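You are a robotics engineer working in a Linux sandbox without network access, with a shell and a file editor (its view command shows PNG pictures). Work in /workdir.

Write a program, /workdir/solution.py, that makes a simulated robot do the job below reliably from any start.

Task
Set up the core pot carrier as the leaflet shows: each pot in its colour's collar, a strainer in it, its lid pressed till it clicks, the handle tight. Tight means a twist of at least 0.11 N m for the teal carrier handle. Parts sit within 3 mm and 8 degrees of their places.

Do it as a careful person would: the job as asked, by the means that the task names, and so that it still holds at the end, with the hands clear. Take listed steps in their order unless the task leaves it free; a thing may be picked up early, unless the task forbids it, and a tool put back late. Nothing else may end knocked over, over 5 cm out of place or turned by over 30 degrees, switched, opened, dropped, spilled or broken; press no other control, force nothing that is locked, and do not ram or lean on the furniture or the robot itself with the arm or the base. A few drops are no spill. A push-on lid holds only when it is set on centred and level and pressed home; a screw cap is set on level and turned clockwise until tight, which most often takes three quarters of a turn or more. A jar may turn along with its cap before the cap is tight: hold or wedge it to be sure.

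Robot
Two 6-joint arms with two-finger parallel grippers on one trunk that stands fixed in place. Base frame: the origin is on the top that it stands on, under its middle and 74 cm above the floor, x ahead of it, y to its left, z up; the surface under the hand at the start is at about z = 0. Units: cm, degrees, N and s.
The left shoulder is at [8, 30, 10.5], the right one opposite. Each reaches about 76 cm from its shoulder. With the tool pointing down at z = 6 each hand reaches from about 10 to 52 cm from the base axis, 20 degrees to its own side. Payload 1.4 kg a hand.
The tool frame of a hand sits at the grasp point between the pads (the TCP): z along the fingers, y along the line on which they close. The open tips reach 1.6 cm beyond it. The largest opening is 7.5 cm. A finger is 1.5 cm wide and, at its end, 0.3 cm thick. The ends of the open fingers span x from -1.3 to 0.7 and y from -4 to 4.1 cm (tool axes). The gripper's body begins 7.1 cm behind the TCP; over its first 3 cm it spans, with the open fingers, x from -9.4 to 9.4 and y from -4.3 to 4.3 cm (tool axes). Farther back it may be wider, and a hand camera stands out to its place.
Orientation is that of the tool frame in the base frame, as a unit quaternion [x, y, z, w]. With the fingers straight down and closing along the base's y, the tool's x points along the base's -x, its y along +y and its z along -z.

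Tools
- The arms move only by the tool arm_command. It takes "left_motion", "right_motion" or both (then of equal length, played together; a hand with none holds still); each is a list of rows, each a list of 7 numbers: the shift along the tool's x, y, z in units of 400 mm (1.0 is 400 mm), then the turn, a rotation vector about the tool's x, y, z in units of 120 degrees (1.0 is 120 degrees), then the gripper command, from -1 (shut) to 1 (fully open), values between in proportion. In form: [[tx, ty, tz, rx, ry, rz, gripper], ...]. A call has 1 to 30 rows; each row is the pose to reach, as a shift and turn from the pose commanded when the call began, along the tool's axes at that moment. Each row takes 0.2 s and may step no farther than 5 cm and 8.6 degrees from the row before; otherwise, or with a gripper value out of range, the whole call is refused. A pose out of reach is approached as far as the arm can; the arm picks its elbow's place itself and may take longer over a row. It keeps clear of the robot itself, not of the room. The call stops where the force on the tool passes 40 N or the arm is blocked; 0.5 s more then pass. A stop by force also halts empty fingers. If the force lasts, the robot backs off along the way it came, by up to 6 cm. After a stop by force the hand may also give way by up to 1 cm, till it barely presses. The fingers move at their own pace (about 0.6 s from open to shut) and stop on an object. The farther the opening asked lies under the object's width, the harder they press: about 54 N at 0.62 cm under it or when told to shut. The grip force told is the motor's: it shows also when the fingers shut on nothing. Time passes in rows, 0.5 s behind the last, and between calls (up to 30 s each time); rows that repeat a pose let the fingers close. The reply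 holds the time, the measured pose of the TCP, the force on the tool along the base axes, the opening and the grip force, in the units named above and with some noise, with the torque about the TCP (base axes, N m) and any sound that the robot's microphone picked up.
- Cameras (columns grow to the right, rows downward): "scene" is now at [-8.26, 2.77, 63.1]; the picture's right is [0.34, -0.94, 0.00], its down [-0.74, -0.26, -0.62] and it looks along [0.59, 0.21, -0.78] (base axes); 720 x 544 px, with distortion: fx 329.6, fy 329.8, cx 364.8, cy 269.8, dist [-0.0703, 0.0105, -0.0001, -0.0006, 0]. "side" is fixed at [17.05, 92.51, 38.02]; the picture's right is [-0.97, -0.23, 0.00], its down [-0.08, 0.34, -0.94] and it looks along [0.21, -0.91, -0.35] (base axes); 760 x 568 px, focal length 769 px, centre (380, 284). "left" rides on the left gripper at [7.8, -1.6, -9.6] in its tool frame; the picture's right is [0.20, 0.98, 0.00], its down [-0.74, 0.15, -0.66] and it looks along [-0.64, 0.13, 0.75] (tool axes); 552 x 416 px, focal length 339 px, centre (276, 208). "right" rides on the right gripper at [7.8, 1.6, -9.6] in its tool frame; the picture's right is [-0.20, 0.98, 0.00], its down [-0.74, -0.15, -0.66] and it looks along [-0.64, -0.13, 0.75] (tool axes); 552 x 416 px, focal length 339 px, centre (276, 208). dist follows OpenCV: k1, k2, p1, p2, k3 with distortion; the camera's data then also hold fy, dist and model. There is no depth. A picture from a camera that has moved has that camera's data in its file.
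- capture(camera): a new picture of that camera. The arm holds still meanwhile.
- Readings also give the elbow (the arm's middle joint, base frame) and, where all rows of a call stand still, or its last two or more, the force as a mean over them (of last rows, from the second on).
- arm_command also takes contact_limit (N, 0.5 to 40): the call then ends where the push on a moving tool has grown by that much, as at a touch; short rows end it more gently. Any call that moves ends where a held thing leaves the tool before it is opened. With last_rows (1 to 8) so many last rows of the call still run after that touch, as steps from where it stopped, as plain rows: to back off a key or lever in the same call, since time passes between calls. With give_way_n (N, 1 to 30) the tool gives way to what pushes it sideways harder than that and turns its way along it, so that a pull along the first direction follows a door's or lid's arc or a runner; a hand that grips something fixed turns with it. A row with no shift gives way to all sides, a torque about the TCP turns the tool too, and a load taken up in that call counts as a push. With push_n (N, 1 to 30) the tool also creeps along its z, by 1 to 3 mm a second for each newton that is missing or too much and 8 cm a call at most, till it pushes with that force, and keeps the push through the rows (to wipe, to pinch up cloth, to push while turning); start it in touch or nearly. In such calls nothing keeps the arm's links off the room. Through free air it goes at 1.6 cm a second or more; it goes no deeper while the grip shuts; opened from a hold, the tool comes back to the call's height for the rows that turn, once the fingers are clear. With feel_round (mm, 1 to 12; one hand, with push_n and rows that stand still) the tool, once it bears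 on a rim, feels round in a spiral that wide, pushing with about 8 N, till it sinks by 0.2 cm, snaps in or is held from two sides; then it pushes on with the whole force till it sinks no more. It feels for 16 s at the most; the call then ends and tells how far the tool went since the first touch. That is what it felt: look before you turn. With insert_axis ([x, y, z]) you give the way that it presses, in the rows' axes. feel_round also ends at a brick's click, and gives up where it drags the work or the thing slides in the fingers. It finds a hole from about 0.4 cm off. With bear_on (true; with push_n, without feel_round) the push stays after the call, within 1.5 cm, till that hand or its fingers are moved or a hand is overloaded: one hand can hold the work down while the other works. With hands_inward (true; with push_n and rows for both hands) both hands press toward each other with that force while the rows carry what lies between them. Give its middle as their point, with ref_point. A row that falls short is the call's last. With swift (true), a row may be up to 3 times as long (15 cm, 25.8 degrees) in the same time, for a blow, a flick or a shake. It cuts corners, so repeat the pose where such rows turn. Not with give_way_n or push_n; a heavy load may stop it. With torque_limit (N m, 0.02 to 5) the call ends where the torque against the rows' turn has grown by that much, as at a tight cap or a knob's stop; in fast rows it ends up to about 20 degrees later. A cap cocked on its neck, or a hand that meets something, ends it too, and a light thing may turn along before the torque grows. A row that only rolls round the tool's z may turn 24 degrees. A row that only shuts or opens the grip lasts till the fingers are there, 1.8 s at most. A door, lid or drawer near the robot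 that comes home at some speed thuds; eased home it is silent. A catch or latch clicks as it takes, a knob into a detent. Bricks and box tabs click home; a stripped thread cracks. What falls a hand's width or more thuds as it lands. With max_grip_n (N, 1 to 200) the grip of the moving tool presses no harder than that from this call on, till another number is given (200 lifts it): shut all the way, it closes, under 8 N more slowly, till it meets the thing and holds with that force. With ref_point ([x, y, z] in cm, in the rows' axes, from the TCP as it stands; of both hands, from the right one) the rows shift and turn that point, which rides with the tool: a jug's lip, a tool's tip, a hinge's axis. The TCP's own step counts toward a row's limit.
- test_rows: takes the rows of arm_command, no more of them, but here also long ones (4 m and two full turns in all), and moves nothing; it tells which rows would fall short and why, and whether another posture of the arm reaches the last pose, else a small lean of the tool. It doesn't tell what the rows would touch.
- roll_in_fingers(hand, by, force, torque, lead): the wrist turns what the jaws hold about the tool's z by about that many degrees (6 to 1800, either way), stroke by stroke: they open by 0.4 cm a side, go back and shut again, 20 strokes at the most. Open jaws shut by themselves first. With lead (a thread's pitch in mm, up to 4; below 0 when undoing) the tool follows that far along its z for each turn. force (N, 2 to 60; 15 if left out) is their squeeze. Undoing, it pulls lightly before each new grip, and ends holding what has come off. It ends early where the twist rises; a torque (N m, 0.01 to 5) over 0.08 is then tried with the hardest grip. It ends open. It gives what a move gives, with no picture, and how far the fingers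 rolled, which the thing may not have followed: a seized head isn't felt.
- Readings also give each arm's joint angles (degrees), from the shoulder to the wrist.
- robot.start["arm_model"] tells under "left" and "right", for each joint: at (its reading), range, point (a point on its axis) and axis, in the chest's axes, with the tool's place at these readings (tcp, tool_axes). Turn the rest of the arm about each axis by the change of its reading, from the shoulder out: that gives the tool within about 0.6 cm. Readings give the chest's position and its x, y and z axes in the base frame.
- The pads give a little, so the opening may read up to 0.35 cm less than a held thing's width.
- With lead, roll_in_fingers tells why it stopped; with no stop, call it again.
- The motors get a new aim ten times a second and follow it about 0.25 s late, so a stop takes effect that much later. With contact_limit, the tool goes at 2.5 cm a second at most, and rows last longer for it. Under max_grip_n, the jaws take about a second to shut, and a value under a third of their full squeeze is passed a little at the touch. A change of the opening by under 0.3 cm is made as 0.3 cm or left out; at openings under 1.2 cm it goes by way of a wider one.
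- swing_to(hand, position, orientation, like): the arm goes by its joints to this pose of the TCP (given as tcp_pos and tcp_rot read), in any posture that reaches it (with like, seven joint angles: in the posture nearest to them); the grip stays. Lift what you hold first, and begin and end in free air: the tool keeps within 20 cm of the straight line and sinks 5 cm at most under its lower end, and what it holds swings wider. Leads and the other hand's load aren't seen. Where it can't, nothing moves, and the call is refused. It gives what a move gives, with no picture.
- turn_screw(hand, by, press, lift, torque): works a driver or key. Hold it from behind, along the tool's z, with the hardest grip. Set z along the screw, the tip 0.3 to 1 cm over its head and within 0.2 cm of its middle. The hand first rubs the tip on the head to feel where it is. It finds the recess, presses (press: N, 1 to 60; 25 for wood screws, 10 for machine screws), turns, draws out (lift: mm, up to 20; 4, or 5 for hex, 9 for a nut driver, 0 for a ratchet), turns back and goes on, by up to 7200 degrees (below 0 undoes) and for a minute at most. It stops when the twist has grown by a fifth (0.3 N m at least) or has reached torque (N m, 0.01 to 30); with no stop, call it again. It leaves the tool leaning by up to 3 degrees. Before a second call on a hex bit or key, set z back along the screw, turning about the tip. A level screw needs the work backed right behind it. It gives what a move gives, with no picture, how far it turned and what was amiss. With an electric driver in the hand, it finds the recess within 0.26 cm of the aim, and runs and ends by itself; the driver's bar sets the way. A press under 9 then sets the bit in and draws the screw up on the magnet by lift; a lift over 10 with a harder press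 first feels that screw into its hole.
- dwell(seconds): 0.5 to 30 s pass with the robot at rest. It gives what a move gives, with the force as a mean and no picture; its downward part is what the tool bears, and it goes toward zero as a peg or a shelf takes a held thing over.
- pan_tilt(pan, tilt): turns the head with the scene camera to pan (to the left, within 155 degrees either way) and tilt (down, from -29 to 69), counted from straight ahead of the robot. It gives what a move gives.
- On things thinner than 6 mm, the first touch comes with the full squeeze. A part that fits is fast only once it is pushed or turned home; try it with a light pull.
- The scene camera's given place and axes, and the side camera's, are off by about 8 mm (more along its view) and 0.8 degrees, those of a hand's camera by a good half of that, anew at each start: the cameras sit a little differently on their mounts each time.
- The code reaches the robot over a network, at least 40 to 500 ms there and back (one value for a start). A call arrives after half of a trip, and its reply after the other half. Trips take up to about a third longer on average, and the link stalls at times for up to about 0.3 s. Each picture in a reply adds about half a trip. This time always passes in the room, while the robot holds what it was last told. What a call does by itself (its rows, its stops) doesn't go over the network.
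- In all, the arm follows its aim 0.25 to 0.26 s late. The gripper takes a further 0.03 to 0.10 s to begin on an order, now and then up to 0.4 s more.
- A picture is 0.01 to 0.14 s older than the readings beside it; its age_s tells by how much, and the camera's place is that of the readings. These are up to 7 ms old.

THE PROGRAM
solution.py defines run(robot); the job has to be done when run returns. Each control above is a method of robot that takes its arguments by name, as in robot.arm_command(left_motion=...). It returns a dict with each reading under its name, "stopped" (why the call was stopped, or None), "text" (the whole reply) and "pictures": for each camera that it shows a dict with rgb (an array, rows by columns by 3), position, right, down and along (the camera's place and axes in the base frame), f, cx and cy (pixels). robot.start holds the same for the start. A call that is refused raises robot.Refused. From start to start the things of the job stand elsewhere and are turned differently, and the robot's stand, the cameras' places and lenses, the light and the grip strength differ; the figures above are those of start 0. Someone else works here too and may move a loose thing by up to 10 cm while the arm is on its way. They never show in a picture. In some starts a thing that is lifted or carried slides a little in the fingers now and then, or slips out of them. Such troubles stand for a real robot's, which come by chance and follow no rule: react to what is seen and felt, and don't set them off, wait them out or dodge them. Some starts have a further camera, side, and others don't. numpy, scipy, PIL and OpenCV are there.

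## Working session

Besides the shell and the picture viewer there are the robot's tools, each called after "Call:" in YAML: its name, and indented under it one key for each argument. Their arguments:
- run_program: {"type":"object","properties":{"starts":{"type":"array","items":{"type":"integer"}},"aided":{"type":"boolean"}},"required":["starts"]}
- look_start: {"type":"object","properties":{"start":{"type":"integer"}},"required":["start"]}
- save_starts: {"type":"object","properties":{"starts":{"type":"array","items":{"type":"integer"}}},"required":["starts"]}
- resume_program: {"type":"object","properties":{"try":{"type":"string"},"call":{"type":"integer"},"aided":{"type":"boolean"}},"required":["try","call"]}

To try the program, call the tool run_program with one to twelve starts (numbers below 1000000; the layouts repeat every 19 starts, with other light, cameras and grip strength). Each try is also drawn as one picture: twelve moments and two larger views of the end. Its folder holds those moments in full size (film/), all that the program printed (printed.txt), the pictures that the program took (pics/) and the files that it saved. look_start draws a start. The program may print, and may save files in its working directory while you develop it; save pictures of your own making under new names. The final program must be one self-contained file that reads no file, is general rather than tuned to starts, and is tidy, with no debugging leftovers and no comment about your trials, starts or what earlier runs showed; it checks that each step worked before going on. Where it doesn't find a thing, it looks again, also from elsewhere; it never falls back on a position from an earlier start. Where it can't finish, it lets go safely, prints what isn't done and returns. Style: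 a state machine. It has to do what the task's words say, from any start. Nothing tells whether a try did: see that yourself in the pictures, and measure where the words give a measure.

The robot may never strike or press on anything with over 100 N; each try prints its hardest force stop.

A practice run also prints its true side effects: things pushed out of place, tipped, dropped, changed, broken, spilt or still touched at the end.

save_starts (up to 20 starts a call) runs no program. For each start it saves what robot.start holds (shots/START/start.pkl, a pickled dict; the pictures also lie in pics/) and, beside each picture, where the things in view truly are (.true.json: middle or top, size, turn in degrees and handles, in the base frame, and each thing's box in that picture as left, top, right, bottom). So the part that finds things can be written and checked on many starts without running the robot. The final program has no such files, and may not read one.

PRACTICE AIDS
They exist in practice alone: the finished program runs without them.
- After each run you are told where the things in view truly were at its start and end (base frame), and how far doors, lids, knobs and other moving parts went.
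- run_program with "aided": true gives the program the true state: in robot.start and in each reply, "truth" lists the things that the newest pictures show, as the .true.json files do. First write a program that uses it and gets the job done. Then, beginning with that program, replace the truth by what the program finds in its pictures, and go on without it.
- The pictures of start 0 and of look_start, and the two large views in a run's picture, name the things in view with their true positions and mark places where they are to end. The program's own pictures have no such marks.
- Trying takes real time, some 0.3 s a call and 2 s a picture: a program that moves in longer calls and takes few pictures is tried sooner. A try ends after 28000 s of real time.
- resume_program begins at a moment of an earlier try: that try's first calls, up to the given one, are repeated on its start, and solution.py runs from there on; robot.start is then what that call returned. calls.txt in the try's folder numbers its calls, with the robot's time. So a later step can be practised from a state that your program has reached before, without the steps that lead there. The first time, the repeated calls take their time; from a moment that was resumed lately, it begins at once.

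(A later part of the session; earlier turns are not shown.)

```bash
cd /workdir && cat src/e_bench.py
```

```text
# ---------------------------------------------------------------------------------------------- the bench

FIXED = spread(1e-3, 1e-3)
ANYWHERE = spread((3, 3, 0.01), 0.02)
MAP_STEP = 0.4


class Thing(Frame):
    """The disc or a part. Its parent is the arm that holds it, the disc once it is seated, or nothing."""

    def __init__(self, belief, kind, colour=None):
        super().__init__(belief, None, upright(np.zeros(3)), FIXED)
        self.belief, self.kind, self.colour = belief, kind, colour
        self.drums = [] if kind == "disc" else part_drums(kind, colour)
        self.known = self.fast = False
        self.berth, self.failures = None, 0

    def __str__(self):
        return " ".join(word for word in (self.colour or self.berth, self.kind) if word)

    def put(self, parent, local, doubt):
        self.parent, self.local, self.known = parent, local, True
        self.belief.loosen(self.slot, doubt, 0.0)

    @property
    def loose(self):
        return self.known and self.parent is None

    @property
    def standing(self):
        return self.pose().axis[2] > 0.9

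    @property
    def radius(self):
        return max(drum.radius for drum in self.drums)

    @property
    def height(self):
        return max(drum.high for drum in self.drums)

    def middle(self):
        return self.pose()((0, 0, self.height / 2))


class Bench:
    """What is known of the table and of the things on it, and the ways to learn more from pictures."""

    def __init__(self, robot):
        self.belief = Belief()
        self.link = Link(robot, self.belief)
        self.arms = self.link.arms
        self.head = Frame(self.belief, None, camera_pose(robot.start["pictures"]["scene"]), FIXED)
        self.scene = Camera(self.belief, "scene", self.head, upright(np.zeros(3)), spread(0.7, 0.7))
        self.disc = Thing(self.belief, "disc")
        self.parts = [Thing(self.belief, kind, colour if kind == "pot" else None) for kind in SHAPES for colour in COLOURS]
        self.parts.append(Thing(self.belief, "handle"))
        self.leaflet = self.cloth = None
        self.rim = np.zeros((0, 2), np.float32)
        self.grid = level_grid((25, 0), 90, MAP_STEP)
        self.bare = np.zeros(self.grid.shape[:2], bool)
        self.places = np.zeros((0, 3))
        self.refill()

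    def seated(self, kind, colour):
        return next((part for part in self.parts if part.kind == kind and part.berth == colour), None)

    def filled(self):
        return {colour: [kind for kind in SHAPES if self.seated(kind, colour)] for colour in COLOURS}

    def refill(self):
        self.disc.drums = carrier_drums(self.filled())

    def view(self, picture, camera, fingers=False):
        if camera is self.scene:
            self.head.local = camera_pose(picture)
        else:
            camera.parent.note_pose(camera_pose(picture) @ camera.parent.mount.inverse())
        view = View(picture, camera)
        if fingers:
            self.find_fingers(view, camera.parent)
        for arm in self.arms:
            for hull in arm.hulls(arm is camera.parent):
                view.blind(hull)
        return view

    def look(self, camera, fingers=False):
        return self.view(self.link.call("capture", camera=camera.name)["pictures"][camera.name], camera, fingers)

    def find_fingers(self, view, arm):
        """Learns from the fingertips how the camera sits on the hand."""
        noise = spread(0.03, 0.4)
        doubt = self.belief.doubt(arm, view.camera) + noise
        reaches = (20, 12, 7, 4, 3, 2) if np.trace(doubt[:3, :3]) > 0.05 else (5, 3, 2)
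        fit = fit_outline(view, [Tips(arm.opening)], arm.pose(), doubt, reaches=reaches)
        if fit.support > 0.7:
            self.belief.absorb(arm, view.camera, fit, noise)
            view.pose = view.camera.pose()
            arm.fingers_seen += 1

    def noise(self, view, thing):
        """What one outline may be off by, however sharp it looks."""
        sight = thing.middle() - view.pose.p
        pixel = np.linalg.norm(sight) / view.focal[0]
        noise = spread(0.25 * pixel, 0.1 if thing is self.disc else 20 * pixel)
        noise[:3, :3] += np.outer(sight, sight) * ((1.2 if view.camera is self.scene else 0.4) * pixel / thing.radius) ** 2
        return noise

    def screens(self, view, thing):
        """The drums of other things that may stand between the camera and the thing."""
        sight, found = unit(thing.middle() - view.pose.p), []
        for other in self.parts + [self.disc]:
            if other.known and other is not thing:
                aside = np.linalg.norm(np.cross(other.middle() - view.pose.p, sight))
                if aside < thing.radius + other.radius + (thing.height + other.height) / 2:
                    found += [(drum, other.pose()) for drum in other.drums if not drum.through]
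        return found

    def measure(self, view, thing, start=None):
        """Fits the thing's outline; the fit's surprise tells how far that is from what was believed."""
        doubt = self.belief.doubt(thing, view.camera) + self.noise(view, thing)
        pixels = np.sqrt(np.trace(doubt[:3, :3])) * view.focal[0] / np.linalg.norm(thing.middle() - view.pose.p)
        reaches = [reach for reach in (14, 9, 6) if reach < 2 * pixels + 3 and not (start and reach > 6)] + [4, 3, 2]
        fit = fit_outline(view, thing.drums, thing.pose(), doubt, self.screens(view, thing), reaches, start)
        step = fit.pose.step_from(thing.pose())
        fit.surprise = step @ np.linalg.solve(doubt, step)
        return fit

    def confirm(self, view, thing, start=None, least=0.5):
        """Measures the thing and takes the result in, if it is sound."""
        fit = self.measure(view, thing, start)
        if fit.support < least or fit.hits < 14 or fit.surprise > 30:
            return False
        self.belief.absorb(thing, view.camera, fit, self.noise(view, thing))
        view.pose = view.camera.pose()
        return True

    def in_view(self, view, thing):
        """The share of the thing that the picture shows, were it where it is believed to be."""
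        pose = thing.pose()
        points = np.vstack([pose(arc(drum.radius, z, step=45) + drum.middle) for drum in thing.drums
                            for z in (drum.high, (drum.low + drum.high) / 2)])
        shown = (view.sample(view.clear, view.project(points)) > 0.99) & ((points - view.pose.p) @ view.pose.axis > 3)
        if shown.any():
            for drum, place in self.screens(view, thing):
                shown &= ~drum.hides(place.inverse()(points), place.inverse()(view.pose.p))
        return shown.mean()

    def ground(self, view, place, radius):
        """The height of what a part at the place rests on."""
        tray, table = (template_score(view, at_height(place, 0)[None], arc(radius + 0.8, 0.2), stuff)[0][0]
                       for stuff in ("tray", "table"))
        return TRAY_TOP if tray > table else 0.0

    def find_disc(self, view):
        disc = self.disc
        if disc.known and np.trace(self.belief.doubt(disc, view.camera)[:3, :3]) < 0.5 and self.confirm(view, disc):
            return True
        around, extent = (disc.pose().p, 14) if disc.known else ((35, 0), 40)
        rough, score, collars = search_disc(view, self.filled(), around, extent)
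        if score < 1.5 or len(collars) < 3:
            return False
        before = disc.known, disc.local, self.belief.P.copy()
        for moved in (False, True)[not disc.known:]:
            if moved:
                disc.put(None, rough, spread((3, 3, 0.01), (0.01, 0.01, 15)))
            doubt = self.belief.doubt(disc, view.camera) + self.noise(view, disc)
            if self.confirm(view, disc, pose_from_collars(view, collars, disc.pose(), doubt, rough)):
                return True
        disc.known, disc.local, self.belief.P = before
        return False

    def open_places(self, but=None):
        """The places on the table where nothing else is known to be."""
        places = self.places
        for other in self.parts + [self.disc]:
            if other.loose and other is not but:
                places = places[span(places, other.middle()) > other.radius + 0.8]
        return places

    def settle(self, view, part, place):
        """Tries whether the part stands at the place."""
        part.put(None, upright(at_height(place, self.ground(view, place, part.radius))), ANYWHERE)
        part.known = self.in_view(view, part) > 0.5 and self.confirm(view, part, part.pose(), 0.6)
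        return part.known

    def find_standing(self, view, part):
        """Looks for a part that is believed to stand in view. It is forgotten if it is clearly gone."""
        shown = self.in_view(view, part)
        if shown < 0.4:
            return False
        if np.trace(self.belief.doubt(part, view.camera)[:3, :3]) < 0.3 and self.confirm(view, part, least=0.6):
            return True
        was = part.pose().p
        places = self.open_places(part)
        for place in search_standing(view, part.kind, part.drums[0].stuff, places[span(places, was) < 3])[:1]:
            if self.confirm(view, part, upright(at_height(place, was[2]))) or (shown > 0.7 and self.settle(view, part, place)):
                return True
        part.known &= bool(shown < 0.8)
        return False

    def discover(self, view):
        """Looks all over the picture for the parts whose places aren't known."""
        missing = [part for part in self.parts if not part.known]
        for kind, stuff in dict.fromkeys((part.kind, part.drums[0].stuff) for part in missing):
            wanted = [part for part in missing if part.drums[0].stuff == stuff]
            for place in search_standing(view, kind, stuff, self.open_places()) if kind in SHAPES else ():
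                if wanted and self.settle(view, wanted[0], place):
                    wanted.pop(0)

    def sweep(self, view):
        """Updates all loose things from the picture."""
        if not self.disc.known or self.in_view(view, self.disc) > 0.5:
            self.find_disc(view)
        loose = [part for part in self.parts if part.loose and part.kind in SHAPES]
        for part in sorted(loose, key=lambda part: np.linalg.norm(part.middle() - view.pose.p)):
            self.find_standing(view, part)
        if self.disc.known:
            self.discover(view)

    def chart(self, view):
        """Notes the table, its bare places and the large obstacles from a picture of the scene camera."""
        rim = np.vstack([self.rim, table_outline(view)])
        if len(rim) > 2:
            self.rim = cv2.convexHull(rim)[:, 0]
        self.leaflet = search_leaflet(view) or self.leaflet
        self.bare |= view.sample(view.like("table") * view.clear, view.project(self.grid)) > 0.8
        usable = self.over_table(self.grid) > 0
        usable &= np.min([span(self.grid, arm.chain.base) for arm in self.arms], 0) < 70
        if self.leaflet:
            behind = self.leaflet.inverse()(self.grid)
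            usable &= (behind[..., 0] < -0.5) | (abs(behind[..., 1]) > LEAFLET_WIDTH / 2 + 1 + 0.5 * behind[..., 0])
        self.places = self.grid[usable]
        for pixels in patches(view.like("cloth") * view.clear > 0.5, 900)[:3]:
            middle = view.on_level(pixels.mean(0), 4.0)
            radius = np.sqrt(len(pixels) / np.pi) * np.linalg.norm(middle - view.pose.p) / view.focal[0]
            if self.over_table(middle) > -4 and (self.cloth is None or radius > self.cloth[1]):
                self.cloth = middle, radius

    def over_table(self, points):
        """How far inside the table's edge the points are."""
        if len(self.rim) < 3:
            return np.zeros(np.shape(points)[:-1])
        edges = unit(np.roll(self.rim, -1, 0) - self.rim)
        inward = np.stack([-edges[:, 1], edges[:, 0]], 1)
        return (points[..., :2] @ inward.T - np.sum(self.rim * inward, 1)).min(-1)

    def clearance(self, arm, angles, opening, ignore=()):
        """For each set of joint angles, the least gap between the arm, with what it holds, and all else."""
        points, radii = arm.balls(angles, opening)
        shoulder, elbow = (joint[:, None] for joint in arm.chain.joints(angles)[:2])
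        along = np.clip(np.sum((points - shoulder) * (elbow - shoulder), -1) / arm.chain.links[0] ** 2, 0, 1)
        own = np.linalg.norm(points - shoulder - along[..., None] * (elbow - shoulder), axis=-1) - 4.0 - radii
        gap = np.minimum(own[:, :-3].min(1), 2 * (points[..., 2] - radii).min(1))
        if arm.held and arm.held not in ignore:
            R, p = arm.chain.forward(angles)
            ring = arm.held.local(np.vstack([arc(arm.held.radius, z, step=45) for z in (0, arm.held.height)]))
            points = np.concatenate([points, ring @ np.swapaxes(R, 1, 2) + p[:, None]], 1)
            radii = np.r_[radii, np.zeros(len(ring))]
            gap = np.minimum(gap, points[:, -len(ring):, 2].min(1) - 1.2)
        gaps = [Drum(None, radius, 0, height, middle=middle).distance(points) for middle, radius, height in
                [(one.chain.base, 4.6, 11) for one in self.arms] + [((-6, 0), 6.5, 80)]]
        if self.disc.known:
            gaps.append(Drum(None, DISC_RADIUS, 0, 1.8, middle=self.disc.pose().p).distance(points))
        for part in self.parts:
            if part.known and part not in ignore and part is not arm.held:
                local = part.pose().inverse()(points)
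                gaps += [drum.distance(local) for drum in part.drums]
        if self.leaflet:
            beyond = abs(self.leaflet.inverse()(points) - (8, 0, LEAFLET_HEIGHT / 2 - 5))
            beyond -= (8, LEAFLET_WIDTH / 2 + 0.5, LEAFLET_HEIGHT / 2 + 5)
            gaps.append(np.linalg.norm(np.maximum(beyond, 0), axis=-1) + np.minimum(beyond.max(-1), 0) - 0.7)
        balls = [self.cloth] if self.cloth else []
        for other in self.arms:
            if other is not arm and other.park is not None:
                balls += [(Pose(*other.chain.forward(other.park))((-2, 0, -7)), 13)]
                balls += [(joint, 9) for joint in other.chain.joints(other.park)]
        gaps += [np.linalg.norm(points - middle, axis=-1) - radius for middle, radius in balls]
        return np.minimum(gap, (np.min(gaps, 0) - radii).min(1))
```

```bash
cd /workdir && cat src/f_plan.py src/g_job.py
```

```text
# ---------------------------------------------------------------------------------------------- planning

LIFT = 4.0  # how high the hand hovers over a place
TIP_HEIGHT = dict(pot=1.5, strainer=2.5, lid=0.7, handle=6.3)  # of the fingertips over a part's foot
YAWS = np.arange(0.0, 360, 10)
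SEAT_LEANS = {12: 0.0, 6: 0.15, 18: 0.3, 0: 0.5, 24: 1.2}  # leans of the hand, and what each costs
RELAY_LEANS = {12: 0.0, 4: 0.1, 20: 0.2, 28: 0.6, 36: 1.5}


def hold(tip_height, lean):
    """The hand's pose in the frame of a part whose axis passes between the fingertips."""
    R = pointing(0.0, lean)
    return Pose(R, UP * tip_height - R @ (-0.1, 0, 1.6))


def all_round(place):
    return [upright(place, yaw) for yaw in YAWS]


class Stance:
    """A pose of the hand, the pose that the part has then, and how awkward that is."""

    def __init__(self, cost, hand=None, part=None):
        self.cost, self.hand, self.part = cost, hand, part


class Move:
    """One arm's taking of a part and setting it down, on the carrier if it has a berth."""

    def __init__(self, part, arm, opening, take, leave, cost, berth=None):
        self.part, self.arm, self.opening, self.take, self.leave, self.berth = part, arm, opening, take, leave, berth
        self.cost = cost + take.cost + leave.cost


def cheapest(options):
    return min((option for option in options if np.isfinite(option.cost)), key=lambda option: option.cost, default=None)


class Planner:
    def __init__(self, bench):
        self.bench = bench

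    def costs(self, arm, R, p, opening, ignore, lift):
        """How awkward each pose of the hand is, together with the pose lift above it."""
        low, high = arm.chain.inverse(R, p), arm.chain.inverse(R, p + lift * UP)
        margin = np.minimum(arm.margin(low), arm.margin(high))
        cost, fits = np.full(len(p), np.inf), margin > 2
        if fits.any():
            gap = np.minimum(*(self.bench.clearance(arm, angles[fits], opening, ignore) for angles in (low, high)))
            cost[fits] = np.where(gap > 0.15, 0.5 / np.clip(gap, 0.15, 3), np.inf) + 5 / np.minimum(margin[fits], 30)
        return cost + 0.3 * (low[:, 5] / 90) ** 2

    def stance(self, arm, poses, grip, opening, ignore, lift=LIFT):
        """The best way to stand with the grip on a part, which may have any of the poses."""
        hands = [pose @ grip for pose in poses]
        cost = self.costs(arm, np.array([hand.R for hand in hands]), np.array([hand.p for hand in hands]), opening, ignore, lift)
        best = int(np.argmin(cost))
        return Stance(cost[best], hands[best], poses[best])

    def taking(self, arm, part, poses, grip, width):
        """The stance and the opening with which to come down on a part."""
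        for spare, extra in ((1.8, 0.0), (1.0, 0.8)):
            stance = self.stance(arm, poses, grip, width + spare, [part])
            stance.cost += extra
            if stance.cost < 3:
                break
        return stance, width + spare

    def seating(self, part, place, berth, foot):
        """The best move of a part that stands at place straight to its seat, where its foot is to be."""
        width, moves = 2 * part.radius, []
        below = [part] + [other for other in self.bench.parts if other.berth == berth]
        for arm in self.bench.arms:
            for lean, cost in SEAT_LEANS.items():
                grip = hold(TIP_HEIGHT[part.kind], lean)
                leave = self.stance(arm, all_round(foot), grip, width + 0.7, below)
                if np.isfinite(leave.cost):
                    take, opening = self.taking(arm, part, all_round(place), grip, width)
                    moves.append(Move(part, arm, opening, take, leave, cost, berth))
        return cheapest(moves)

    def spots(self, part, room, count=10):
        """Bare places on the table, well apart, that lie handy for the arm nearest the disc."""
        bench = self.bench
        free = cv2.distanceTransform(np.uint8(bench.bare), cv2.DIST_L2, 5) * MAP_STEP
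        for other in bench.parts + [bench.disc]:
            if other.loose and other is not part:
                free = np.minimum(free, span(bench.grid, other.middle()) - max(other.radius, other.height / 2))
        main = min(bench.arms, key=lambda arm: span(arm.chain.base, bench.disc.pose().p))
        score = abs(span(bench.grid, main.chain.base) - 33) / 6 + span(bench.grid, part.middle()) / 20 + 0.8 * np.maximum(room + 2 - free, 0)
        score[free < room] = np.inf
        found = []
        while len(found) < count and np.isfinite(score.min()):
            found.append(bench.grid[np.unravel_index(score.argmin(), score.shape)])
            score[span(bench.grid, found[-1]) < 5] = np.inf
        return found

    def relay(self, part, berth, foot):
        """The best move of a standing part to a bare place from where it can be seated."""
        width, ways, moves = 2 * part.radius, [], []
        for arm in self.bench.arms:
            for lean, cost in RELAY_LEANS.items():
                grip = hold(TIP_HEIGHT[part.kind], lean)
                take, opening = self.taking(arm, part, all_round(part.pose().p), grip, width)
                if np.isfinite(take.cost):
                    ways.append((take.cost + cost, arm, grip, take, opening, cost))
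        for spot in self.spots(part, part.radius + 1.5):
            move = cheapest(Move(part, arm, opening, take, self.stance(arm, all_round(spot), grip, opening, [part]), cost)
                            for _, arm, grip, take, opening, cost in sorted(ways, key=lambda way: way[0])[:4])
            onward = move and self.seating(part, spot, berth, foot)
            if onward:
                move.cost += onward.cost
                moves.append(move)
                if len(moves) == 3:
                    break
        return cheapest(moves)

    def viewpoint(self, arm, target, distance=24, roll=0, lean=10, lowest=12):
        """A pose from which the hand's camera has the target a little over the middle of its picture."""
        yaw, leans, away = (a.ravel() for a in np.meshgrid(YAWS, np.arange(0, 50, 8), distance + np.arange(-4, 22, 4)))
        R = pointing(yaw, leans)
        p = target - R @ arm.mount.p - away[:, None] * (R @ arm.mount.R @ unit((0, -0.12, 1)))
        p[:, 2] = np.maximum(p[:, 2], lowest)
        angles = arm.chain.inverse(R, p)
        cost = abs(away - distance) / 8 + abs(leans - lean) / 25 + abs(angles[:, 5] - roll) / 50
        aside = np.sum(unit(target - p - R @ arm.mount.p) * (R @ arm.mount.axis), 1)
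        fits = np.flatnonzero((arm.margin(angles) > 6) & (aside > 0.94))
        fits = fits[np.argsort(cost[fits])][:120]
        fits = fits[self.bench.clearance(arm, angles[fits], WIDE) > 3] if len(fits) else fits
        return Pose(R[fits[0]], p[fits[0]]) if len(fits) else None

    def parking(self, arm):
        """Joint angles with the hand high and swung outward, as far as it stays over the table."""
        for swing in arm.sign * np.arange(72.0, -1, -8):
            angles = arm.tucked(swing)
            inside = self.bench.over_table(arm.chain.base + 34 * heading(swing)) > 0
            if inside and self.bench.clearance(arm, angles[None], WIDE)[0] > 3:
                break
        return angles

    @staticmethod
    def raised(arm, angles, height):
        """The same pose higher up, drawn in and tipped outward as far as the arm's reach asks."""
        R, p = arm.chain.forward(angles)
        share = np.linspace(0, 1, 11)[:, None]
        options = arm.chain.inverse(turn(0.5 * share * heading(angles[0] - 90)) @ R, p + height * UP - 6 * share * heading(angles[0]))
        margin = arm.margin(options)
        return options[np.argmax(margin > 3)] if margin.max() > 3 else angles

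    def route(self, arm, goal, opening):
        """Joint angles along a clear way from where the arm is to the goal's."""
        start = arm.true

        def dense(keys):
            legs = [keys[0][None]]
            for a, b in zip(keys, keys[1:]):
                far = np.linalg.norm(arm.chain.forward(a)[1] - arm.chain.forward(b)[1]) + abs(a - b).max() / 6
                legs.append(np.linspace(a, b, int(far / 1.5) + 2)[1:])
            return np.vstack(legs)

        ways = [[]] + [[self.raised(arm, start, h), self.raised(arm, goal, h)] for h in (2.5, 5, 9, 14)]
        ways += [[way[0], arm.tucked(start[0]), arm.tucked(goal[0]), way[1]] for way in (ways[1], ways[3])]
        ends = self.bench.clearance(arm, np.array([start, goal]), opening)
        best = (-np.inf, None)
        for way in ways:
            path = dense([start, *way, goal])
            places = arm.chain.forward(path)[1]
            needed = np.minimum(1.8, np.min(ends[:, None] - 0.1 + 0.25 * span(places[[0, -1], None], places), 0))
            spare = np.min(self.bench.clearance(arm, path, opening) - needed)
            if spare > best[0]:
                best = (spare, path)
            if spare >= 0:
                break
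        return best[1]
# ---------------------------------------------------------------------------------------------- the job

GRIP = 14.0  # N
ENTRY = dict(pot=COLLAR_TOP, strainer=DISC_TOP + SHAPES["pot"][1], lid=SEAT["strainer"] + SHAPES["strainer"][1])
LET_GO = dict(pot=SEAT["pot"], strainer=SEAT["strainer"] + 0.45, lid=SEAT["lid"] + 0.3)  # height of the foot then


class Job:
    """The state machine: each state is a method that gives the next state."""

    def __init__(self, robot):
        self.bench = Bench(robot)
        self.planner = Planner(self.bench)
        self.link, self.arms, self.disc = self.bench.link, self.bench.arms, self.bench.disc
        self.move = None

    def run(self):
        state = self.survey
        while state:
            state = state()

    # ---- helpers

    def park(self, arm):
        if abs(arm.true - arm.park).max() > 8:
            arm.follow(self.planner.route(arm, arm.park, arm.opening))

    def travel(self, arm, pose, opening=None):
        for other in self.arms:
            if other is not arm:
                self.park(other)
        path = self.planner.route(arm, arm.chain.inverse(pose.R, pose.p), max(arm.opening, opening or 0))
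        arm.follow(path, opening=opening, rest=1)

    def inspect(self, arm, target, **how):
        """Looks at a place with the hand's camera and takes in all that it shows."""
        pose = self.planner.viewpoint(arm, target, **how)
        if pose:
            self.travel(arm, pose, WIDE)
            view = self.bench.look(arm.camera, fingers=arm.fingers_seen < 3)
            self.bench.sweep(view)
            return view

    def overview(self, target=None):
        for arm in self.arms:
            self.park(arm)
        if target is not None:
            sight = target - self.bench.scene.pose().p
            tilt = np.degrees(np.arctan2(-sight[2], span(sight, 0 * UP)))
            self.link.call("pan_tilt", pan=float(bearing(sight)), tilt=float(np.clip(tilt, 40, 68)))
            self.link.call("dwell", seconds=0.5)
        view = self.bench.look(self.bench.scene)
        self.bench.chart(view)
        self.bench.sweep(view)

    def seat_of(self, kind, berth, height):
        """The place, at a height, on the axis that a part of the kind is to have."""
        pot = self.bench.seated("pot", berth)
        return at_height(pot.pose().p if pot and kind != "pot" else self.disc.pose()(collar_offset(berth)), height)

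    def hand_for(self, foot):
        """The hand's pose, turned as planned, that holds the part upright with its foot at that place."""
        R, local = self.move.leave.hand.R, self.move.part.local
        R = turn_onto(R @ local.axis, UP) @ R
        return Pose(R, foot - R @ local.p)

    # ---- states

    def survey(self):
        bench = self.bench
        view = bench.view(self.link.robot.start["pictures"]["scene"], bench.scene)
        bench.chart(view)
        bench.sweep(view)
        for arm in self.arms:
            arm.follow(np.linspace(arm.true, self.planner.raised(arm, arm.true, 3), 4), opening=WIDE)
            arm.follow(np.linspace(arm.true, arm.tucked(arm.true[0]), 8))
            arm.park = self.planner.parking(arm)
        self.overview(self.disc.pose().p if self.disc.known else None)
        return self.calibrate

    def calibrate(self):
        for arm in sorted(self.arms, key=lambda arm: -span(arm.chain.base, self.disc.pose().p)):
            for how in (dict(distance=30, lowest=15), dict(roll=55, lean=5), dict(roll=-55, lean=25)):
                self.inspect(arm, self.disc.middle(), **how)
        return self.choose

    def choose(self):
        bench = self.bench
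        for kind in SHAPES:
            open_berths = [colour for colour in COLOURS if not bench.seated(kind, colour)]
            if open_berths:
                break
        else:
            return None
        main = min(self.arms, key=lambda arm: span(arm.chain.base, self.disc.pose().p))
        parts = [part for part in bench.parts if part.kind == kind and part.loose]
        if not parts:
            return None
        part = min(parts, key=lambda part: span(part.middle(), main.chain.base))
        berth = part.colour or max(open_berths, key=lambda colour: span(self.seat_of(kind, colour, 0), main.chain.base))
        foot = self.seat_of(kind, berth, LET_GO[kind])
        self.move = self.planner.seating(part, part.pose().p, berth, foot)
        if not self.move or self.move.cost > 4.5:
            relay = self.planner.relay(part, berth, foot)
            if relay and (not self.move or relay.cost < self.move.cost + 0.5):
                self.move = relay
        return self.approach

    def approach(self):
        move, bench = self.move, self.bench
        self.travel(move.arm, move.take.hand.shifted(LIFT * UP), move.opening)
        bench.sweep(bench.look(move.arm.camera))
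        if not move.part.known or span(move.part.pose().p, move.take.part.p) > 1.5:
            return self.choose
        return self.grasp

    def grasp(self):
        move, bench = self.move, self.bench
        arm, part = move.arm, move.part
        arm.glide(move.take.hand.shifted(part.pose().p - move.take.part.p), 1.2, rest=1)
        bench.find_standing(bench.look(arm.camera), part)
        arm.jaws(0, max_grip_n=GRIP)
        if not -0.6 < arm.opening - 2 * part.radius < 0.3:
            arm.jaws(move.opening)
            arm.rise(LIFT)
            return self.choose
        bench.belief.attach(part, arm)
        part.local = Pose(turn_onto(UP, part.local.axis * (1, 0, 1)), part.local.p * (1, 0, 1))
        bench.belief.loosen(part.slot, spread(0.02, (0.3, 0.7, 0.3)), (1, 0, 1, 0, 1, 0))
        arm.held = part
        arm.rise(LIFT)
        return self.seat if move.berth else self.set_down

    def watch(self):
        """Looks at the held part and at where it is to go."""
        move, bench = self.move, self.bench
        view = bench.look(move.arm.camera)
        if move.berth:
            bench.find_disc(view)
            pot = bench.seated("pot", move.berth)
            if pot:
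                bench.confirm(view, pot)
        return bench.confirm(view, move.part)

    def let_go(self, opening, parent, local, doubt):
        arm, part = self.move.arm, self.move.part
        arm.jaws(opening)
        arm.held = None
        part.put(parent, local, doubt)
        arm.rise(LIFT, rest=1)

    def set_down(self):
        move, bench = self.move, self.bench
        arm, part, spot = move.arm, move.part, move.leave.part.p
        self.travel(arm, self.hand_for(spot + LIFT * UP))
        self.watch()
        arm.glide(self.hand_for(spot + 0.05 * UP), 1.0, rest=1)
        self.let_go(move.opening, None, upright(at_height(part.pose().p, 0)), spread((0.3, 0.3, 0.01), 0.02))
        bench.find_standing(bench.look(arm.camera), part)
        return self.choose

    def seat(self):
        move, bench = self.move, self.bench
        arm, part, berth = move.arm, move.part, move.berth
        self.travel(arm, self.hand_for(self.seat_of(part.kind, berth, ENTRY[part.kind] + 2.6)))
        self.watch()
        for gap in (1.0, 0.45, 0.3, 0.2):
            arm.glide(self.hand_for(self.seat_of(part.kind, berth, ENTRY[part.kind] + gap)), 0.8, rest=1)
            self.watch()
            if gap < 0.5 and span(part.pose().p, self.seat_of(part.kind, berth, 0)) < 0.035:
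                break
        arm.glide(self.hand_for(self.seat_of(part.kind, berth, LET_GO[part.kind])), 0.4, rest=1)
        self.watch()
        local = upright(at_height(self.disc.pose().inverse()(self.seat_of(part.kind, berth, 0)), SEAT[part.kind]))
        self.let_go(2 * part.radius + 0.7, self.disc, local, spread((0.06, 0.06, 0.3), 2))
        part.berth = berth
        bench.refill()
        view = bench.look(arm.camera)
        bench.find_disc(view)
        bench.confirm(view, part)
        return self.choose


def run(robot):
    Job(robot).run()
```

```bash
cd /workdir && cat dev/z_debug.py dev/lib.py dev/base.py dev/replay.py dev/fake.py build.py; ls runs
```

```text
# ---- debug layer
import pickle as _pk, time as _tm, traceback as _tb, re as _re
np.set_printoptions(precision=2,suppress=True,linewidth=200)
_OUT=open(globals().get('NOTES','notes.txt'),'w'); _LOG=[]; _S=dict(t=0,pic=0,truth=None,n=0)
def say(*a): print(*a,file=_OUT,flush=True)
def _strip(r):
    r=dict(r); r['pictures']={k:{a:b for a,b in p.items() if a!='rgb'} for k,p in r.get('pictures',{}).items()}; return r
_call=Link.call
def _c(self,control,**kw):
    if not _LOG: _LOG.append(('start',{},self.robot.start))
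    try: r=_call(self,control,**kw)
    except Exception as e:
        say('   REFUSED',control,repr(e)[:200]); _LOG.append((control,kw,repr(e))); raise
    _S['n']+=1; _LOG.append((control,kw,_strip(r))); _S['t']=r.get('time_s',_S['t'])
    if control=='capture': _S['pic']+=1; _S['truth']=r.get('truth'); say('  #%d pic %d %s'%(_S['n'],_S['pic'],kw['camera']))
    elif control=='test_rows':
        if 'short' in r['text']: say('  #%d test'%_S['n'],r['text'][:160])
    else:
        side='left' if 'left_motion' in kw or kw.get('hand')=='left' else 'right'; a=self.arms[side=='right']
        extra=[l for l in r['text'].split('\n') if not _re.match(r'\s*(time_s|left_|right_|chest|head|truth|left joints|right joints)',l)]
        say('  #%d t%.1f %s %s n%d'%(_S['n'],_S['t'],control[:3],side[0],len(kw.get(side+'_motion',[]))),a.hand.p,'F',a.force,'Tz',r[side+'_torque'][2],'w',a.opening,'g',r[side+'_grip_force'],r['stopped'] or '',' '.join(extra)[:260])
    return r
Link.call=_c
_conf=Bench.confirm; _meas=Bench.measure
def _m(self,view,thing,start=None):
    f=_meas(self,view,thing,start); _S['fit']=f; _S['step']=f.pose.step_from(thing.pose()); return f
Bench.measure=_m
def _cf(self,view,thing,start=None,least=0.5):
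    ok=_conf(self,view,thing,start,least); f=_S['fit']; st=_S['step']
    job=_S.get('job'); mv=job and job.move
    if (view.camera is not self.scene) and (thing is self.disc or (mv and thing is mv.part) or thing.parent is not None or not ok or f.surprise>15):
        say('      %s %s sup %.2f/%d chi %.0f'%('ok ' if ok else 'BAD',thing,f.support,f.count,f.surprise),'step',st[:3],np.degrees(st[3:]).round(1),'at',thing.pose().p,'tilt %.1f'%angle_between(thing.pose().axis,UP),*(('loc',thing.local.p) if thing.parent else ()),*(('miss',(thing.pose().p-job.seat_of(thing.kind,mv.berth,0))[:2]) if mv and mv.berth and thing is mv.arm.held else ()))
    return ok
Bench.confirm=_cf
def _wrap(name):
    fn=getattr(Job,name)
    def w(self):
        _S['job']=self; mv=self.move
        say('%s t%.0f'%(name.upper(),_S['t']),*((mv.part,mv.arm.side,'->',mv.berth or mv.leave.part.p,'cost %.1f'%mv.cost,'take',mv.arm.chain.inverse(mv.take.hand.R,mv.take.hand.p).round(0),'lean %.0f'%angle_between(mv.take.hand.axis,-UP),'leave',mv.arm.chain.inverse(mv.leave.hand.R,mv.leave.hand.p).round(0)) if name=='approach' else ()))
        t=_tm.process_time(); r=fn(self)
        if _tm.process_time()-t>3: say('   cpu %.1f'%(_tm.process_time()-t))
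        if name=='calibrate':
            for a in self.arms: say('   ',a.side,a.errors[:6],a.errors[12:],np.sqrt(np.diag(a.belief.P)[a.slot[:6]]),'mount',a.camera.local.step_from(a.mount)[:3],a.fingers_seen)
            say('   known',[str(p) for p in self.bench.parts if not p.known])
        return r
    w.__name__=name; setattr(Job,name,w)
import inspect as _ins
_names=list(Job.__dict__)
for _n in _names[_names.index('survey'):]:
    if _ins.isfunction(Job.__dict__[_n]) and Job.__dict__[_n].__code__.co_argcount==1 and _n not in('watch',): _wrap(_n)
_run=run
def run(robot):
    try: _run(robot)
    except BaseException:
        say(_tb.format_exc()); print(_tb.format_exc()[-150:])
    finally:
        if 'NOTES' not in globals(): _pk.dump(_LOG,open('log.pkl','wb'))
        say('END t%.0f'%_S['t'])
import glob as _g
for _f in sorted(_g.glob('/workdir/src/[a-y]_*.py')): exec(compile(open(_f).read(),_f,'exec'))
import pickle, json, time
from base import show
np.set_printoptions(precision=3,suppress=True,linewidth=170)
def campose(p):
    u,s,vt=np.linalg.svd(np.array([p['right'],p['down'],p['along']],float).T); return Pose(u@vt,p['position'])
def toolpose(rd,side): return Pose(Rotation.from_quat(rd[side+'_tcp_rot']).as_matrix(),rd[side+'_tcp_pos'])
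def drawfit(view,rgb,items,s=1,screens=()):
    return show(rgb,[visible_edges(view,d,p,screens)[1] for d,p in items],None,s)
def sheet(ims,f,cols=3):
    ims=list(ims)
    while len(ims)%cols: ims.append(ims[0]*0)
    cv2.imwrite(f,np.vstack([np.hstack(ims[i:i+cols]) for i in range(0,len(ims),cols)]))
import numpy as np, cv2, pickle, json
from scipy.spatial.transform import Rotation as Rot
from scipy.optimize import least_squares
from scipy.ndimage import map_coordinates
np.set_printoptions(precision=3,suppress=True,linewidth=170)
def camRT(p):
    R=np.array([p['right'],p['down'],p['along']],float).T
    u,s,vt=np.linalg.svd(R); return u@vt, np.array(p['position'],float)
def proj(p,R,t,X):
    c=(np.asarray(X)-t)@R
    x=c[...,0]/c[...,2]; y=c[...,1]/c[...,2]
    if 'dist' in p:
        k1,k2,p1,p2,k3=p['dist']; r2=x*x+y*y; s=1+r2*(k1+r2*(k2+r2*k3))
        x,y=x*s+2*p1*x*y+p2*(r2+2*x*x), y*s+p1*(r2+2*y*y)+2*p2*x*y
    return np.stack([p['f']*x+p['cx'],p.get('fy',p['f'])*y+p['cy']],-1)
def circ(c,r,z,n=48,a0=0):
    a=a0+np.arange(n)*2*np.pi/n
    return np.stack([c[0]+r*np.cos(a),c[1]+r*np.sin(a),np.full(n,z)],1)
def show(rgb,pts,f,s=2,g=0.75,crop=None):
    im=(255*(rgb[...,::-1]/255.)**g).astype(np.uint8)
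    im=cv2.resize(im,None,fx=s,fy=s,interpolation=cv2.INTER_CUBIC)
    cols=[(0,0,255),(0,255,0),(255,0,0),(0,255,255),(255,0,255),(255,255,0)]
    for k,P in enumerate(pts):
        for u,v in np.asarray(P).reshape(-1,2):
            if abs(u)<5000 and abs(v)<5000: cv2.circle(im,(int(round((u+.5)*s-.5)),int(round((v+.5)*s-.5))),1,cols[k%6],-1)
    if crop: im=im[crop[1]*s:crop[3]*s,crop[0]*s:crop[2]*s]
    if f: cv2.imwrite(f,im)
    return im
# replays a recorded run through the present code; hooks: fn(job, view, picno)
from lib import *
import lib, glob, os
class End(BaseException): pass
def load(run):
    L=pickle.load(open(f'/workdir/runs/{run}/log.pkl','rb'))
    files=[f for f in sorted(glob.glob(f'/workdir/runs/{run}/pics/*.png'),key=lambda f:int(os.path.basename(f).split('_')[0])) if not os.path.basename(f).startswith('000')]
    k=0
    for c,kw,r in L[1:]:
        if isinstance(r,dict):
            for cam,p in r['pictures'].items(): p['file']=files[k]; assert cam in files[k],(cam,files[k]); k+=1; p['no']=k
    return L
def rgb(p): return cv2.imread(p['file'])[...,::-1].copy()
class Robot:
    class Refused(Exception): pass
    def __init__(s,run,stop=10**9): s.L=load(run); s.start=s.L[0][2]; s.k=0; s.stop=stop
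    def __getattr__(s,name):
        def f(**kw):
            s.k+=1
            if s.k>=len(s.L) or s.k>s.stop: raise End('log end')
            c,k0,r=s.L[s.k]
            if c!=name or k0.get('camera')!=kw.get('camera') or (('left_motion' in k0)!=('left_motion' in kw)): raise End('diverged at %d: %s vs %s'%(s.k,c,name))
            if isinstance(r,str): raise s.Refused(r)
            r=dict(r); r['pictures']={c:dict(p,rgb=rgb(p)) for c,p in r['pictures'].items()}; s.last=r
            return r
        return f
def replay(run,stop=10**9,own=True,patch=None):
    """own: use the run's own solution.py; gives the namespace, with SNAP[picno]=(view, poses)"""
    ns={'NOTES':'/workdir/tmp/replay.txt'}
    src=open(f'/workdir/runs/{run}/solution.py').read() if own else '\n'.join(open(f).read() for f in sorted(glob.glob('/workdir/src/[a-y]_*.py')))+open('/workdir/dev/z_debug.py').read()
    exec(compile(src,'sol','exec'),ns)
    if patch: patch(ns)
    rb=Robot(run,stop); ns['RB']=rb; ns['run'](rb); return ns
def snapshots(run):
    """state of the belief just before the call after each picture"""
    out=[]
    def patch(ns):
        old=ns['Link'].call; look=ns['Bench'].look; cur={}
        def lk(self,camera,*a,**k):
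            v=look(self,camera,*a,**k); cur.update(b=self,cam=camera,p=ns['RB'].L[ns['RB'].k][2]['pictures'][camera.name],truth=ns['RB'].last.get('truth')); return v
        def call(self,control,**kw):
            if cur:
                b=cur['b']; P=lambda q:(q.R,q.p); arm=cur['cam'].parent
                out.append(dict(pic=cur['p'],truth=cur['truth'],cam=P(cur['cam'].pose()),name=cur['cam'].name,gains=cur['cam'].balance.gains,arms=[(a.true,a.opening,a.angles) for a in b.arms],
                  things=[(t.kind,t.colour,t.berth,'held' if t.parent in b.arms else 'seated' if t.parent else 'loose',P(t.pose())) for t in b.parts+[b.disc] if t.known])); cur.clear()
            return old(self,control,**kw)
        ns['Link'].call=call; ns['Bench'].look=lk
    replay(run,patch=patch); pickle.dump(out,open(f'/workdir/runs/{run}/snap.pkl','wb')); return out
if __name__=='__main__':
    import sys
    print(len(snapshots(sys.argv[1]))); print(open('/workdir/tmp/replay.txt').read()[-300:])
# dry run: ideal kinematics, start pictures reused
import sys; sys.path.insert(0,'/workdir/dev')
from lib import *
for i in range(19):
    d=pickle.load(open(f'/workdir/shots/{i}/start.pkl','rb'))
    class Rb: start=d
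    J=Job(Rb); B=J.bench; v=B.view(d['pictures']['scene'],B.scene); B.chart(v); B.sweep(v)
    for a in B.arms: a.park=J.planner.parking(a)
    out=[]; t=time.time()
    for a in B.arms:
        out.append('%s park %.0f'%(a.side[0],a.park[0])+' vp '+','.join(str(P and int(np.linalg.norm((P@a.mount).p-B.disc.middle()))) for P in [J.planner.viewpoint(a,B.disc.middle(),**h) for h in (dict(distance=30, lowest=15), dict(roll=55, lean=5), dict(roll=-55, lean=25))]))
    for k,q in enumerate(B.parts):
        if q.known:
            berth=q.colour or COLOURS[k%6]; foot=J.seat_of(q.kind,berth,LET_GO[q.kind]); m=J.planner.seating(q,q.pose().p,berth,foot)
            s='%s%.1f/%d'%(m.arm.side[0],m.cost,angle_between(m.take.hand.axis,-UP)+.5) if m else '-'
            if not m or m.cost>4.5:
                m=J.planner.relay(q,berth,foot); s+='[%s%.1f]'%(m.arm.side[0],m.cost) if m else '[XX]'
            out.append(s)
    print(i,' '.join(out),'%.1fs'%(time.time()-t))
import glob,sys
parts=[open(f).read().rstrip()+'\n' for f in sorted(glob.glob('/workdir/src/[a-y]_*.py'))]
for extra in sys.argv[1:]: parts.append(open('/workdir/dev/'+extra+'.py').read())
open('/workdir/solution.py','w').write('\n\n'.join(parts))
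002_start15
003_start0
004_start1
004_start13
004_start6
004_start8
005_start0
006_start1
007_start1
008_start0
008_start1
```

```bash
cd /workdir && ls start0/pics runs/008_start1 runs/008_start1/film | head -50; sed -n 1,5p runs/008_start1/notes.txt | cut -c1-200; cat start0/pics/*true* 2>/dev/null | head -c 600
```

```text
runs/008_start1:
calls.txt
film
film.png
log.pkl
notes.txt
pics
printed.txt
snap.pkl
solution.py

runs/008_start1/film:
00_0s.png
01_19s.png
02_48s.png
03_74s.png
04_99s.png
05_129s.png
06_172s.png
07_218s.png
08_273s.png
09_342s.png
10_425s.png
11_509s.png

start0/pics:
000_left.json
000_left.png
000_right.json
000_right.png
000_scene.json
000_scene.png
000_side.json
000_side.png
SURVEY t0
  #1 t2.6 arm l n1 [38.9  29.59 13.24] F [ 2.4  0.4 -1. ] Tz 0.03 w 7.49 g 0.1  
  #2 t4.0 arm l n4 [33.98 29.77 20.25] F [2.2 0.3 2.4] Tz 0.03 w 7.49 g 0.1  
  #3 t4.9 arm r n1 [ 39.22 -29.57  13.91] F [ 7.5 -0.6  3.3] Tz 0.03 w 7.49 g 0.0  
  #4 t6.5 arm r n4 [ 33.87 -29.78  20.27] F [4.1 1.  4. ] Tz -0.05 w 7.49 g 0.0  
```

View /workdir/start0/pics/000_scene.png

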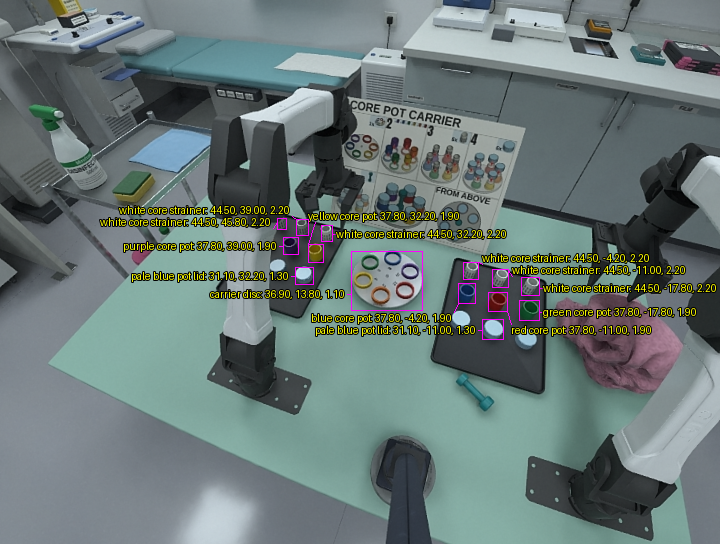

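View /workdir/runs/008_start1/film/11_509s.png

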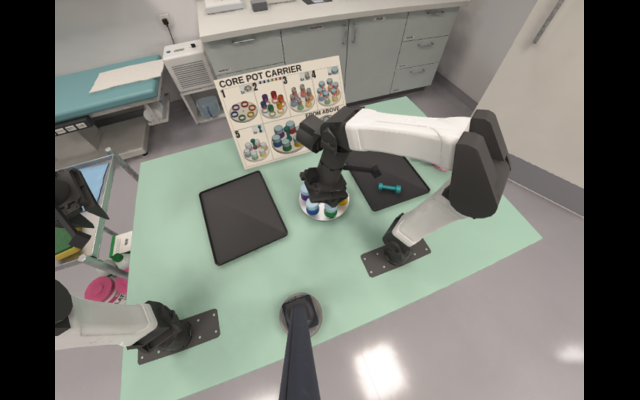

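```bash
cd /workdir && grep -n "^APPROACH" runs/008_start1/notes.txt | cut -c1-170; awk '/^APPROACH/{n++} n==19' runs/008_start1/notes.txt | cut -c1-220 | head -70
```

```text
36:APPROACH t42 blue pot right -> blue cost 1.1 take [ -9.  11. 110. 168.   0.   1.] lean 12 leave [ 38.   2. 109. 168.  -0.  -2.]
77:APPROACH t65 red pot right -> red cost 1.2 take [-20.  15. 109. 168.  -0.  -0.] lean 12 leave [ 22.  12. 108. 168.   0.   2.]
118:APPROACH t87 green pot right -> green cost 1.1 take [-30.  21. 107. 169.  -4. -20.] lean 12 leave [ 33. -10. 108. 168.   1.   3.]
159:APPROACH t110 yellow pot right -> yellow cost 1.3 take [ 44.  45.  93. 168.   1.   4.] lean 12 leave [ 19.  -9. 108. 168.  -0.  -1.]
200:APPROACH t132 purple pot right -> purple cost 1.6 take [ 50.  50.  90. 162.   0.   0.] lean 18 leave [ 32.   6. 109. 162.   1.   2.]
237:APPROACH t153 orange pot left -> [16.6  1.2  0. ] cost 1.8 take [-23.  18. 108. 169.  -5. -23.] lean 12 leave [-70.   9. 111. 168.   0.   0.]
259:APPROACH t175 orange pot right -> orange cost 1.1 take [ 71.  13. 110. 168.   0.   1.] lean 12 leave [ 15.   3. 109. 168.   1.   4.]
303:APPROACH t204 strainer right -> red cost 0.8 take [ -8.  24. 103. 168.   0.   2.] lean 12 leave [ 22.  11. 104. 168.  -2.  -8.]
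350:APPROACH t226 strainer right -> purple cost 0.8 take [-18.  27. 102. 168.   1.   2.] lean 12 leave [ 31.  10. 104. 168.   0.   1.]
397:APPROACH t250 strainer right -> orange cost 0.8 take [-27.  33.  99. 168.   1.   3.] lean 12 leave [ 15.   2. 105. 168.  -3. -15.]
444:APPROACH t274 strainer left -> blue cost 1.2 take [-33.  43.  93. 163.   5.  16.] lean 18 leave [-63.  41.  91. 162.  -1.  -3.]
466:APPROACH t282 strainer left -> blue cost 1.1 take [-19.  25. 103. 162.   0.   1.] lean 18 leave [-63.  41.  91. 162.  -1.  -3.]
508:APPROACH t303 strainer right -> yellow cost 2.0 take [ 39.  44.  93. 156.  -0.  -1.] lean 24 leave [ 17. -23. 102. 157.  -5. -12.]
556:APPROACH t333 strainer left -> green cost 2.0 take [-27.  26. 104. 156.   1.   3.] lean 24 leave [-67.  43.  91. 157.   5.  11.]
604:APPROACH t360 lid right -> red cost 1.0 take [-12.  -2. 113. 171.   7.  38.] lean 12 leave [ 22.  11. 104. 168.  -2.  -8.]
652:APPROACH t388 lid right -> purple cost 1.1 take [-26.   2. 113. 169.   5.  24.] lean 12 leave [ 32.  11. 103. 172.  -9. -47.]
699:APPROACH t414 lid right -> orange cost 0.9 take [-37.   9. 112. 168.   1.   3.] lean 12 leave [ 15.   2. 105. 169.  -5. -25.]
741:APPROACH t439 lid right -> blue cost 0.9 take [ 49.  32. 103. 168.  -2. -10.] lean 12 leave [ 37.   0. 105. 169.   4.  17.]
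788:APPROACH t461 lid right -> yellow cost 1.0 take [ 55.  44.  96. 168.  -1.  -4.] lean 12 leave [ 18. -10. 104. 170.   7.  37.]
835:APPROACH t484 lid right -> green cost 1.7 take [ 60.  53.  89. 162.   0.   0.] lean 18 leave [ 29. -13. 103. 171. -16. -60.]
APPROACH t461 lid right -> yellow cost 1.0 take [ 55.  44.  96. 168.  -1.  -4.] lean 12 leave [ 18. -10. 104. 170.   7.  37.]
  #373 t463.7 arm r n8 [32.46  7.9   7.27] F [-7.4 -8.2 -4.4] Tz -0.08 w 5.51 g 0.0  
  #374 pic 154 right
      ok  lid sup 0.96/78 chi 2 step [ 0.03  0.1  -0.17] [ 0.6 -0.   0. ] at [32.46  8.31  0.4 ] tilt 0.0
GRASP t464
  #375 t465.6 arm r n5 [32.32  8.03  2.89] F [-0.1 -0.3  0.7] Tz -0.03 w 5.51 g 0.0  
  #376 pic 155 right
      ok  lid sup 0.94/80 chi 1 step [ 0.04  0.09 -0.05] [ 0.6 -0.1  0. ] at [32.46  8.32  0.4 ] tilt 0.0
  #377 t468.1 arm r n2 [32.22  8.03  2.52] F [ 0.4 -0.9  0.6] Tz 0.02 w 3.71 g 13.4  
  #378 t469.4 arm r n3 [32.21  8.01  6.32] F [-1.6 -2.6 -1. ] Tz 0.01 w 3.71 g 13.0  
SEAT t469
  #379 t473.0 arm r n14 [ 27.24 -22.38  10.05] F [0.  0.5 1.3] Tz 0.0 w 3.71 g 13.8  
  #380 pic 156 right
      ok  disc sup 0.90/162 chi 4 step [ 0.09 -0.14 -0.01] [-0.1 -0.  -0.2] at [ 30.65 -17.97   0.03] tilt 0.0
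      ok  yellow pot sup 0.82/72 chi 1 step [ 0.03  0.02 -0.  ] [0.2 0.7 0. ] at [ 27.75 -22.73   1.3 ] tilt 0.2 loc [-2.8  -4.82  1.27]
      ok  lid sup 0.74/47 chi 6 step [ 0.1  -0.04  0.03] [-0.1 -0.1 -0. ] at [ 27.63 -22.39   7.98] tilt 0.4 loc [-0.01 -0.    2.11] miss [-0.11  0.34]
  #381 t474.8 arm r n4 [ 27.39 -22.68   8.17] F [ 0.1 -0.5  0.8] Tz 0.0 w 3.71 g 13.4  
  #382 pic 157 right
      ok  disc sup 0.93/148 chi 2 step [ 0.06 -0.04 -0.04] [-0.  0. -0.] at [ 30.65 -17.97   0.03] tilt 0.0
      ok  yellow pot sup 0.78/64 chi 1 step [0.01 0.02 0.  ] [0.1 0.7 0. ] at [ 27.76 -22.72   1.29] tilt 0.1 loc [-2.79 -4.81  1.26]
      ok  lid sup 0.74/47 chi 1 step [ 0.04 -0.02 -0.03] [-0.2 -0.1 -0. ] at [ 27.83 -22.76   6.07] tilt 0.3 loc [-0.02 -0.    2.11] miss [ 0.07 -0.03]
  #383 t476.2 arm r n2 [ 27.26 -22.65   7.67] F [-0.2 -0.1  0.4] Tz 0.0 w 3.71 g 13.7  
  #384 pic 158 right
      ok  disc sup 0.94/138 chi 1 step [ 0.03  0.03 -0.02] [-0.  -0.   0.1] at [ 30.65 -17.98   0.03] tilt 0.0
      ok  yellow pot sup 0.73/56 chi 1 step [ 0.01  0.01 -0.  ] [0.  0.7 0. ] at [ 27.77 -22.72   1.29] tilt 0.0 loc [-2.78 -4.81  1.26]
      ok  lid sup 0.69/47 chi 0 step [ 0.02 -0.01 -0.01] [-0.1 -0.1 -0. ] at [ 27.72 -22.78   5.61] tilt 0.3 loc [-0.03 -0.    2.12] miss [-0.04 -0.06]
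  #385 t477.6 arm r n2 [ 27.27 -22.63   7.34] F [-0.4  0.6  1.2] Tz 0.04 w 3.71 g 13.6  
  #386 pic 159 right
      ok  disc sup 0.93/138 chi 4 step [-0.02  0.06 -0.02] [-0.   0.   0.1] at [ 30.65 -17.97   0.03] tilt 0.0
      ok  yellow pot sup 0.57/50 chi 0 step [-0.01  0.01  0.02] [-0.1  0.4  0. ] at [ 27.77 -22.72   1.28] tilt 0.1 loc [-2.78 -4.81  1.26]
      ok  lid sup 0.80/47 chi 1 step [ 0.06 -0.03 -0.05] [-0.1 -0.1  0. ] at [ 27.75 -22.79   5.28] tilt 0.1 loc [-0.04 -0.    2.12] miss [-0.02 -0.06]
  #387 t478.9 arm r n2 [ 27.29 -22.69   7.35] F [0.4 0.2 0.4] Tz 0.03 w 3.71 g 13.6  
  #388 pic 160 right
      ok  disc sup 0.93/140 chi 0 step [ 0.    0.02 -0.02] [-0.   0.   0.1] at [ 30.65 -17.98   0.03] tilt 0.0
      ok  yellow pot sup 0.57/50 chi 0 step [-0.02  0.01  0.03] [0.  0.4 0. ] at [ 27.77 -22.72   1.29] tilt 0.1 loc [-2.78 -4.81  1.26]
      ok  lid sup 0.88/47 chi 1 step [ 0.06 -0.03 -0.05] [-0.1 -0.2  0. ] at [ 27.76 -22.8    5.28] tilt 0.1 loc [-0.05 -0.    2.13] miss [-0.01 -0.08]
  #389 t480.9 arm r n5 [ 27.46 -22.68   6.5 ] F [ 0.2 -0.6  7. ] Tz 0.03 w 3.71 g 13.3  
  #390 pic 161 right
      ok  disc sup 0.93/138 chi 4 step [-0.    0.05 -0.05] [0.  0.  0.1] at [ 30.65 -17.97   0.03] tilt 0.0
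      BAD yellow pot sup 0.77/13 chi 0 step [ 0.01  0.   -0.01] [-0.2  0.1 -0. ] at [ 27.77 -22.72   1.29] tilt 0.1 loc [-2.78 -4.81  1.26]
      ok  lid sup 0.96/47 chi 1 step [ 0.09 -0.04 -0.08] [-0.1 -0.2  0. ] at [ 27.97 -22.85   4.41] tilt 1.0 loc [-0.06 -0.    2.14] miss [ 0.2  -0.13]
  #391 t483.0 arm r n2 [ 27.37 -22.78   6.63] F [ 0.  -1.6  1.1] Tz 0.01 w 4.5 g 0.1  
  #392 t484.4 arm r n4 [ 27.43 -22.73   9.44] F [ 0.1 -0.2 -1.7] Tz 0.0 w 4.5 g 0.1  
  #393 pic 162 right
      ok  disc sup 0.93/148 chi 0 step [ 0.02 -0.    0.01] [ 0. -0.  0.] at [ 30.65 -17.98   0.03] tilt 0.0
      ok  yellow lid sup 0.95/78 chi 3 step [ 0.16 -0.07  0.13] [-0.4 -0.2  0. ] at [ 27.82 -22.74   3.81] tilt 0.4 loc [-2.73 -4.83  3.78]
CHOOSE t484
```

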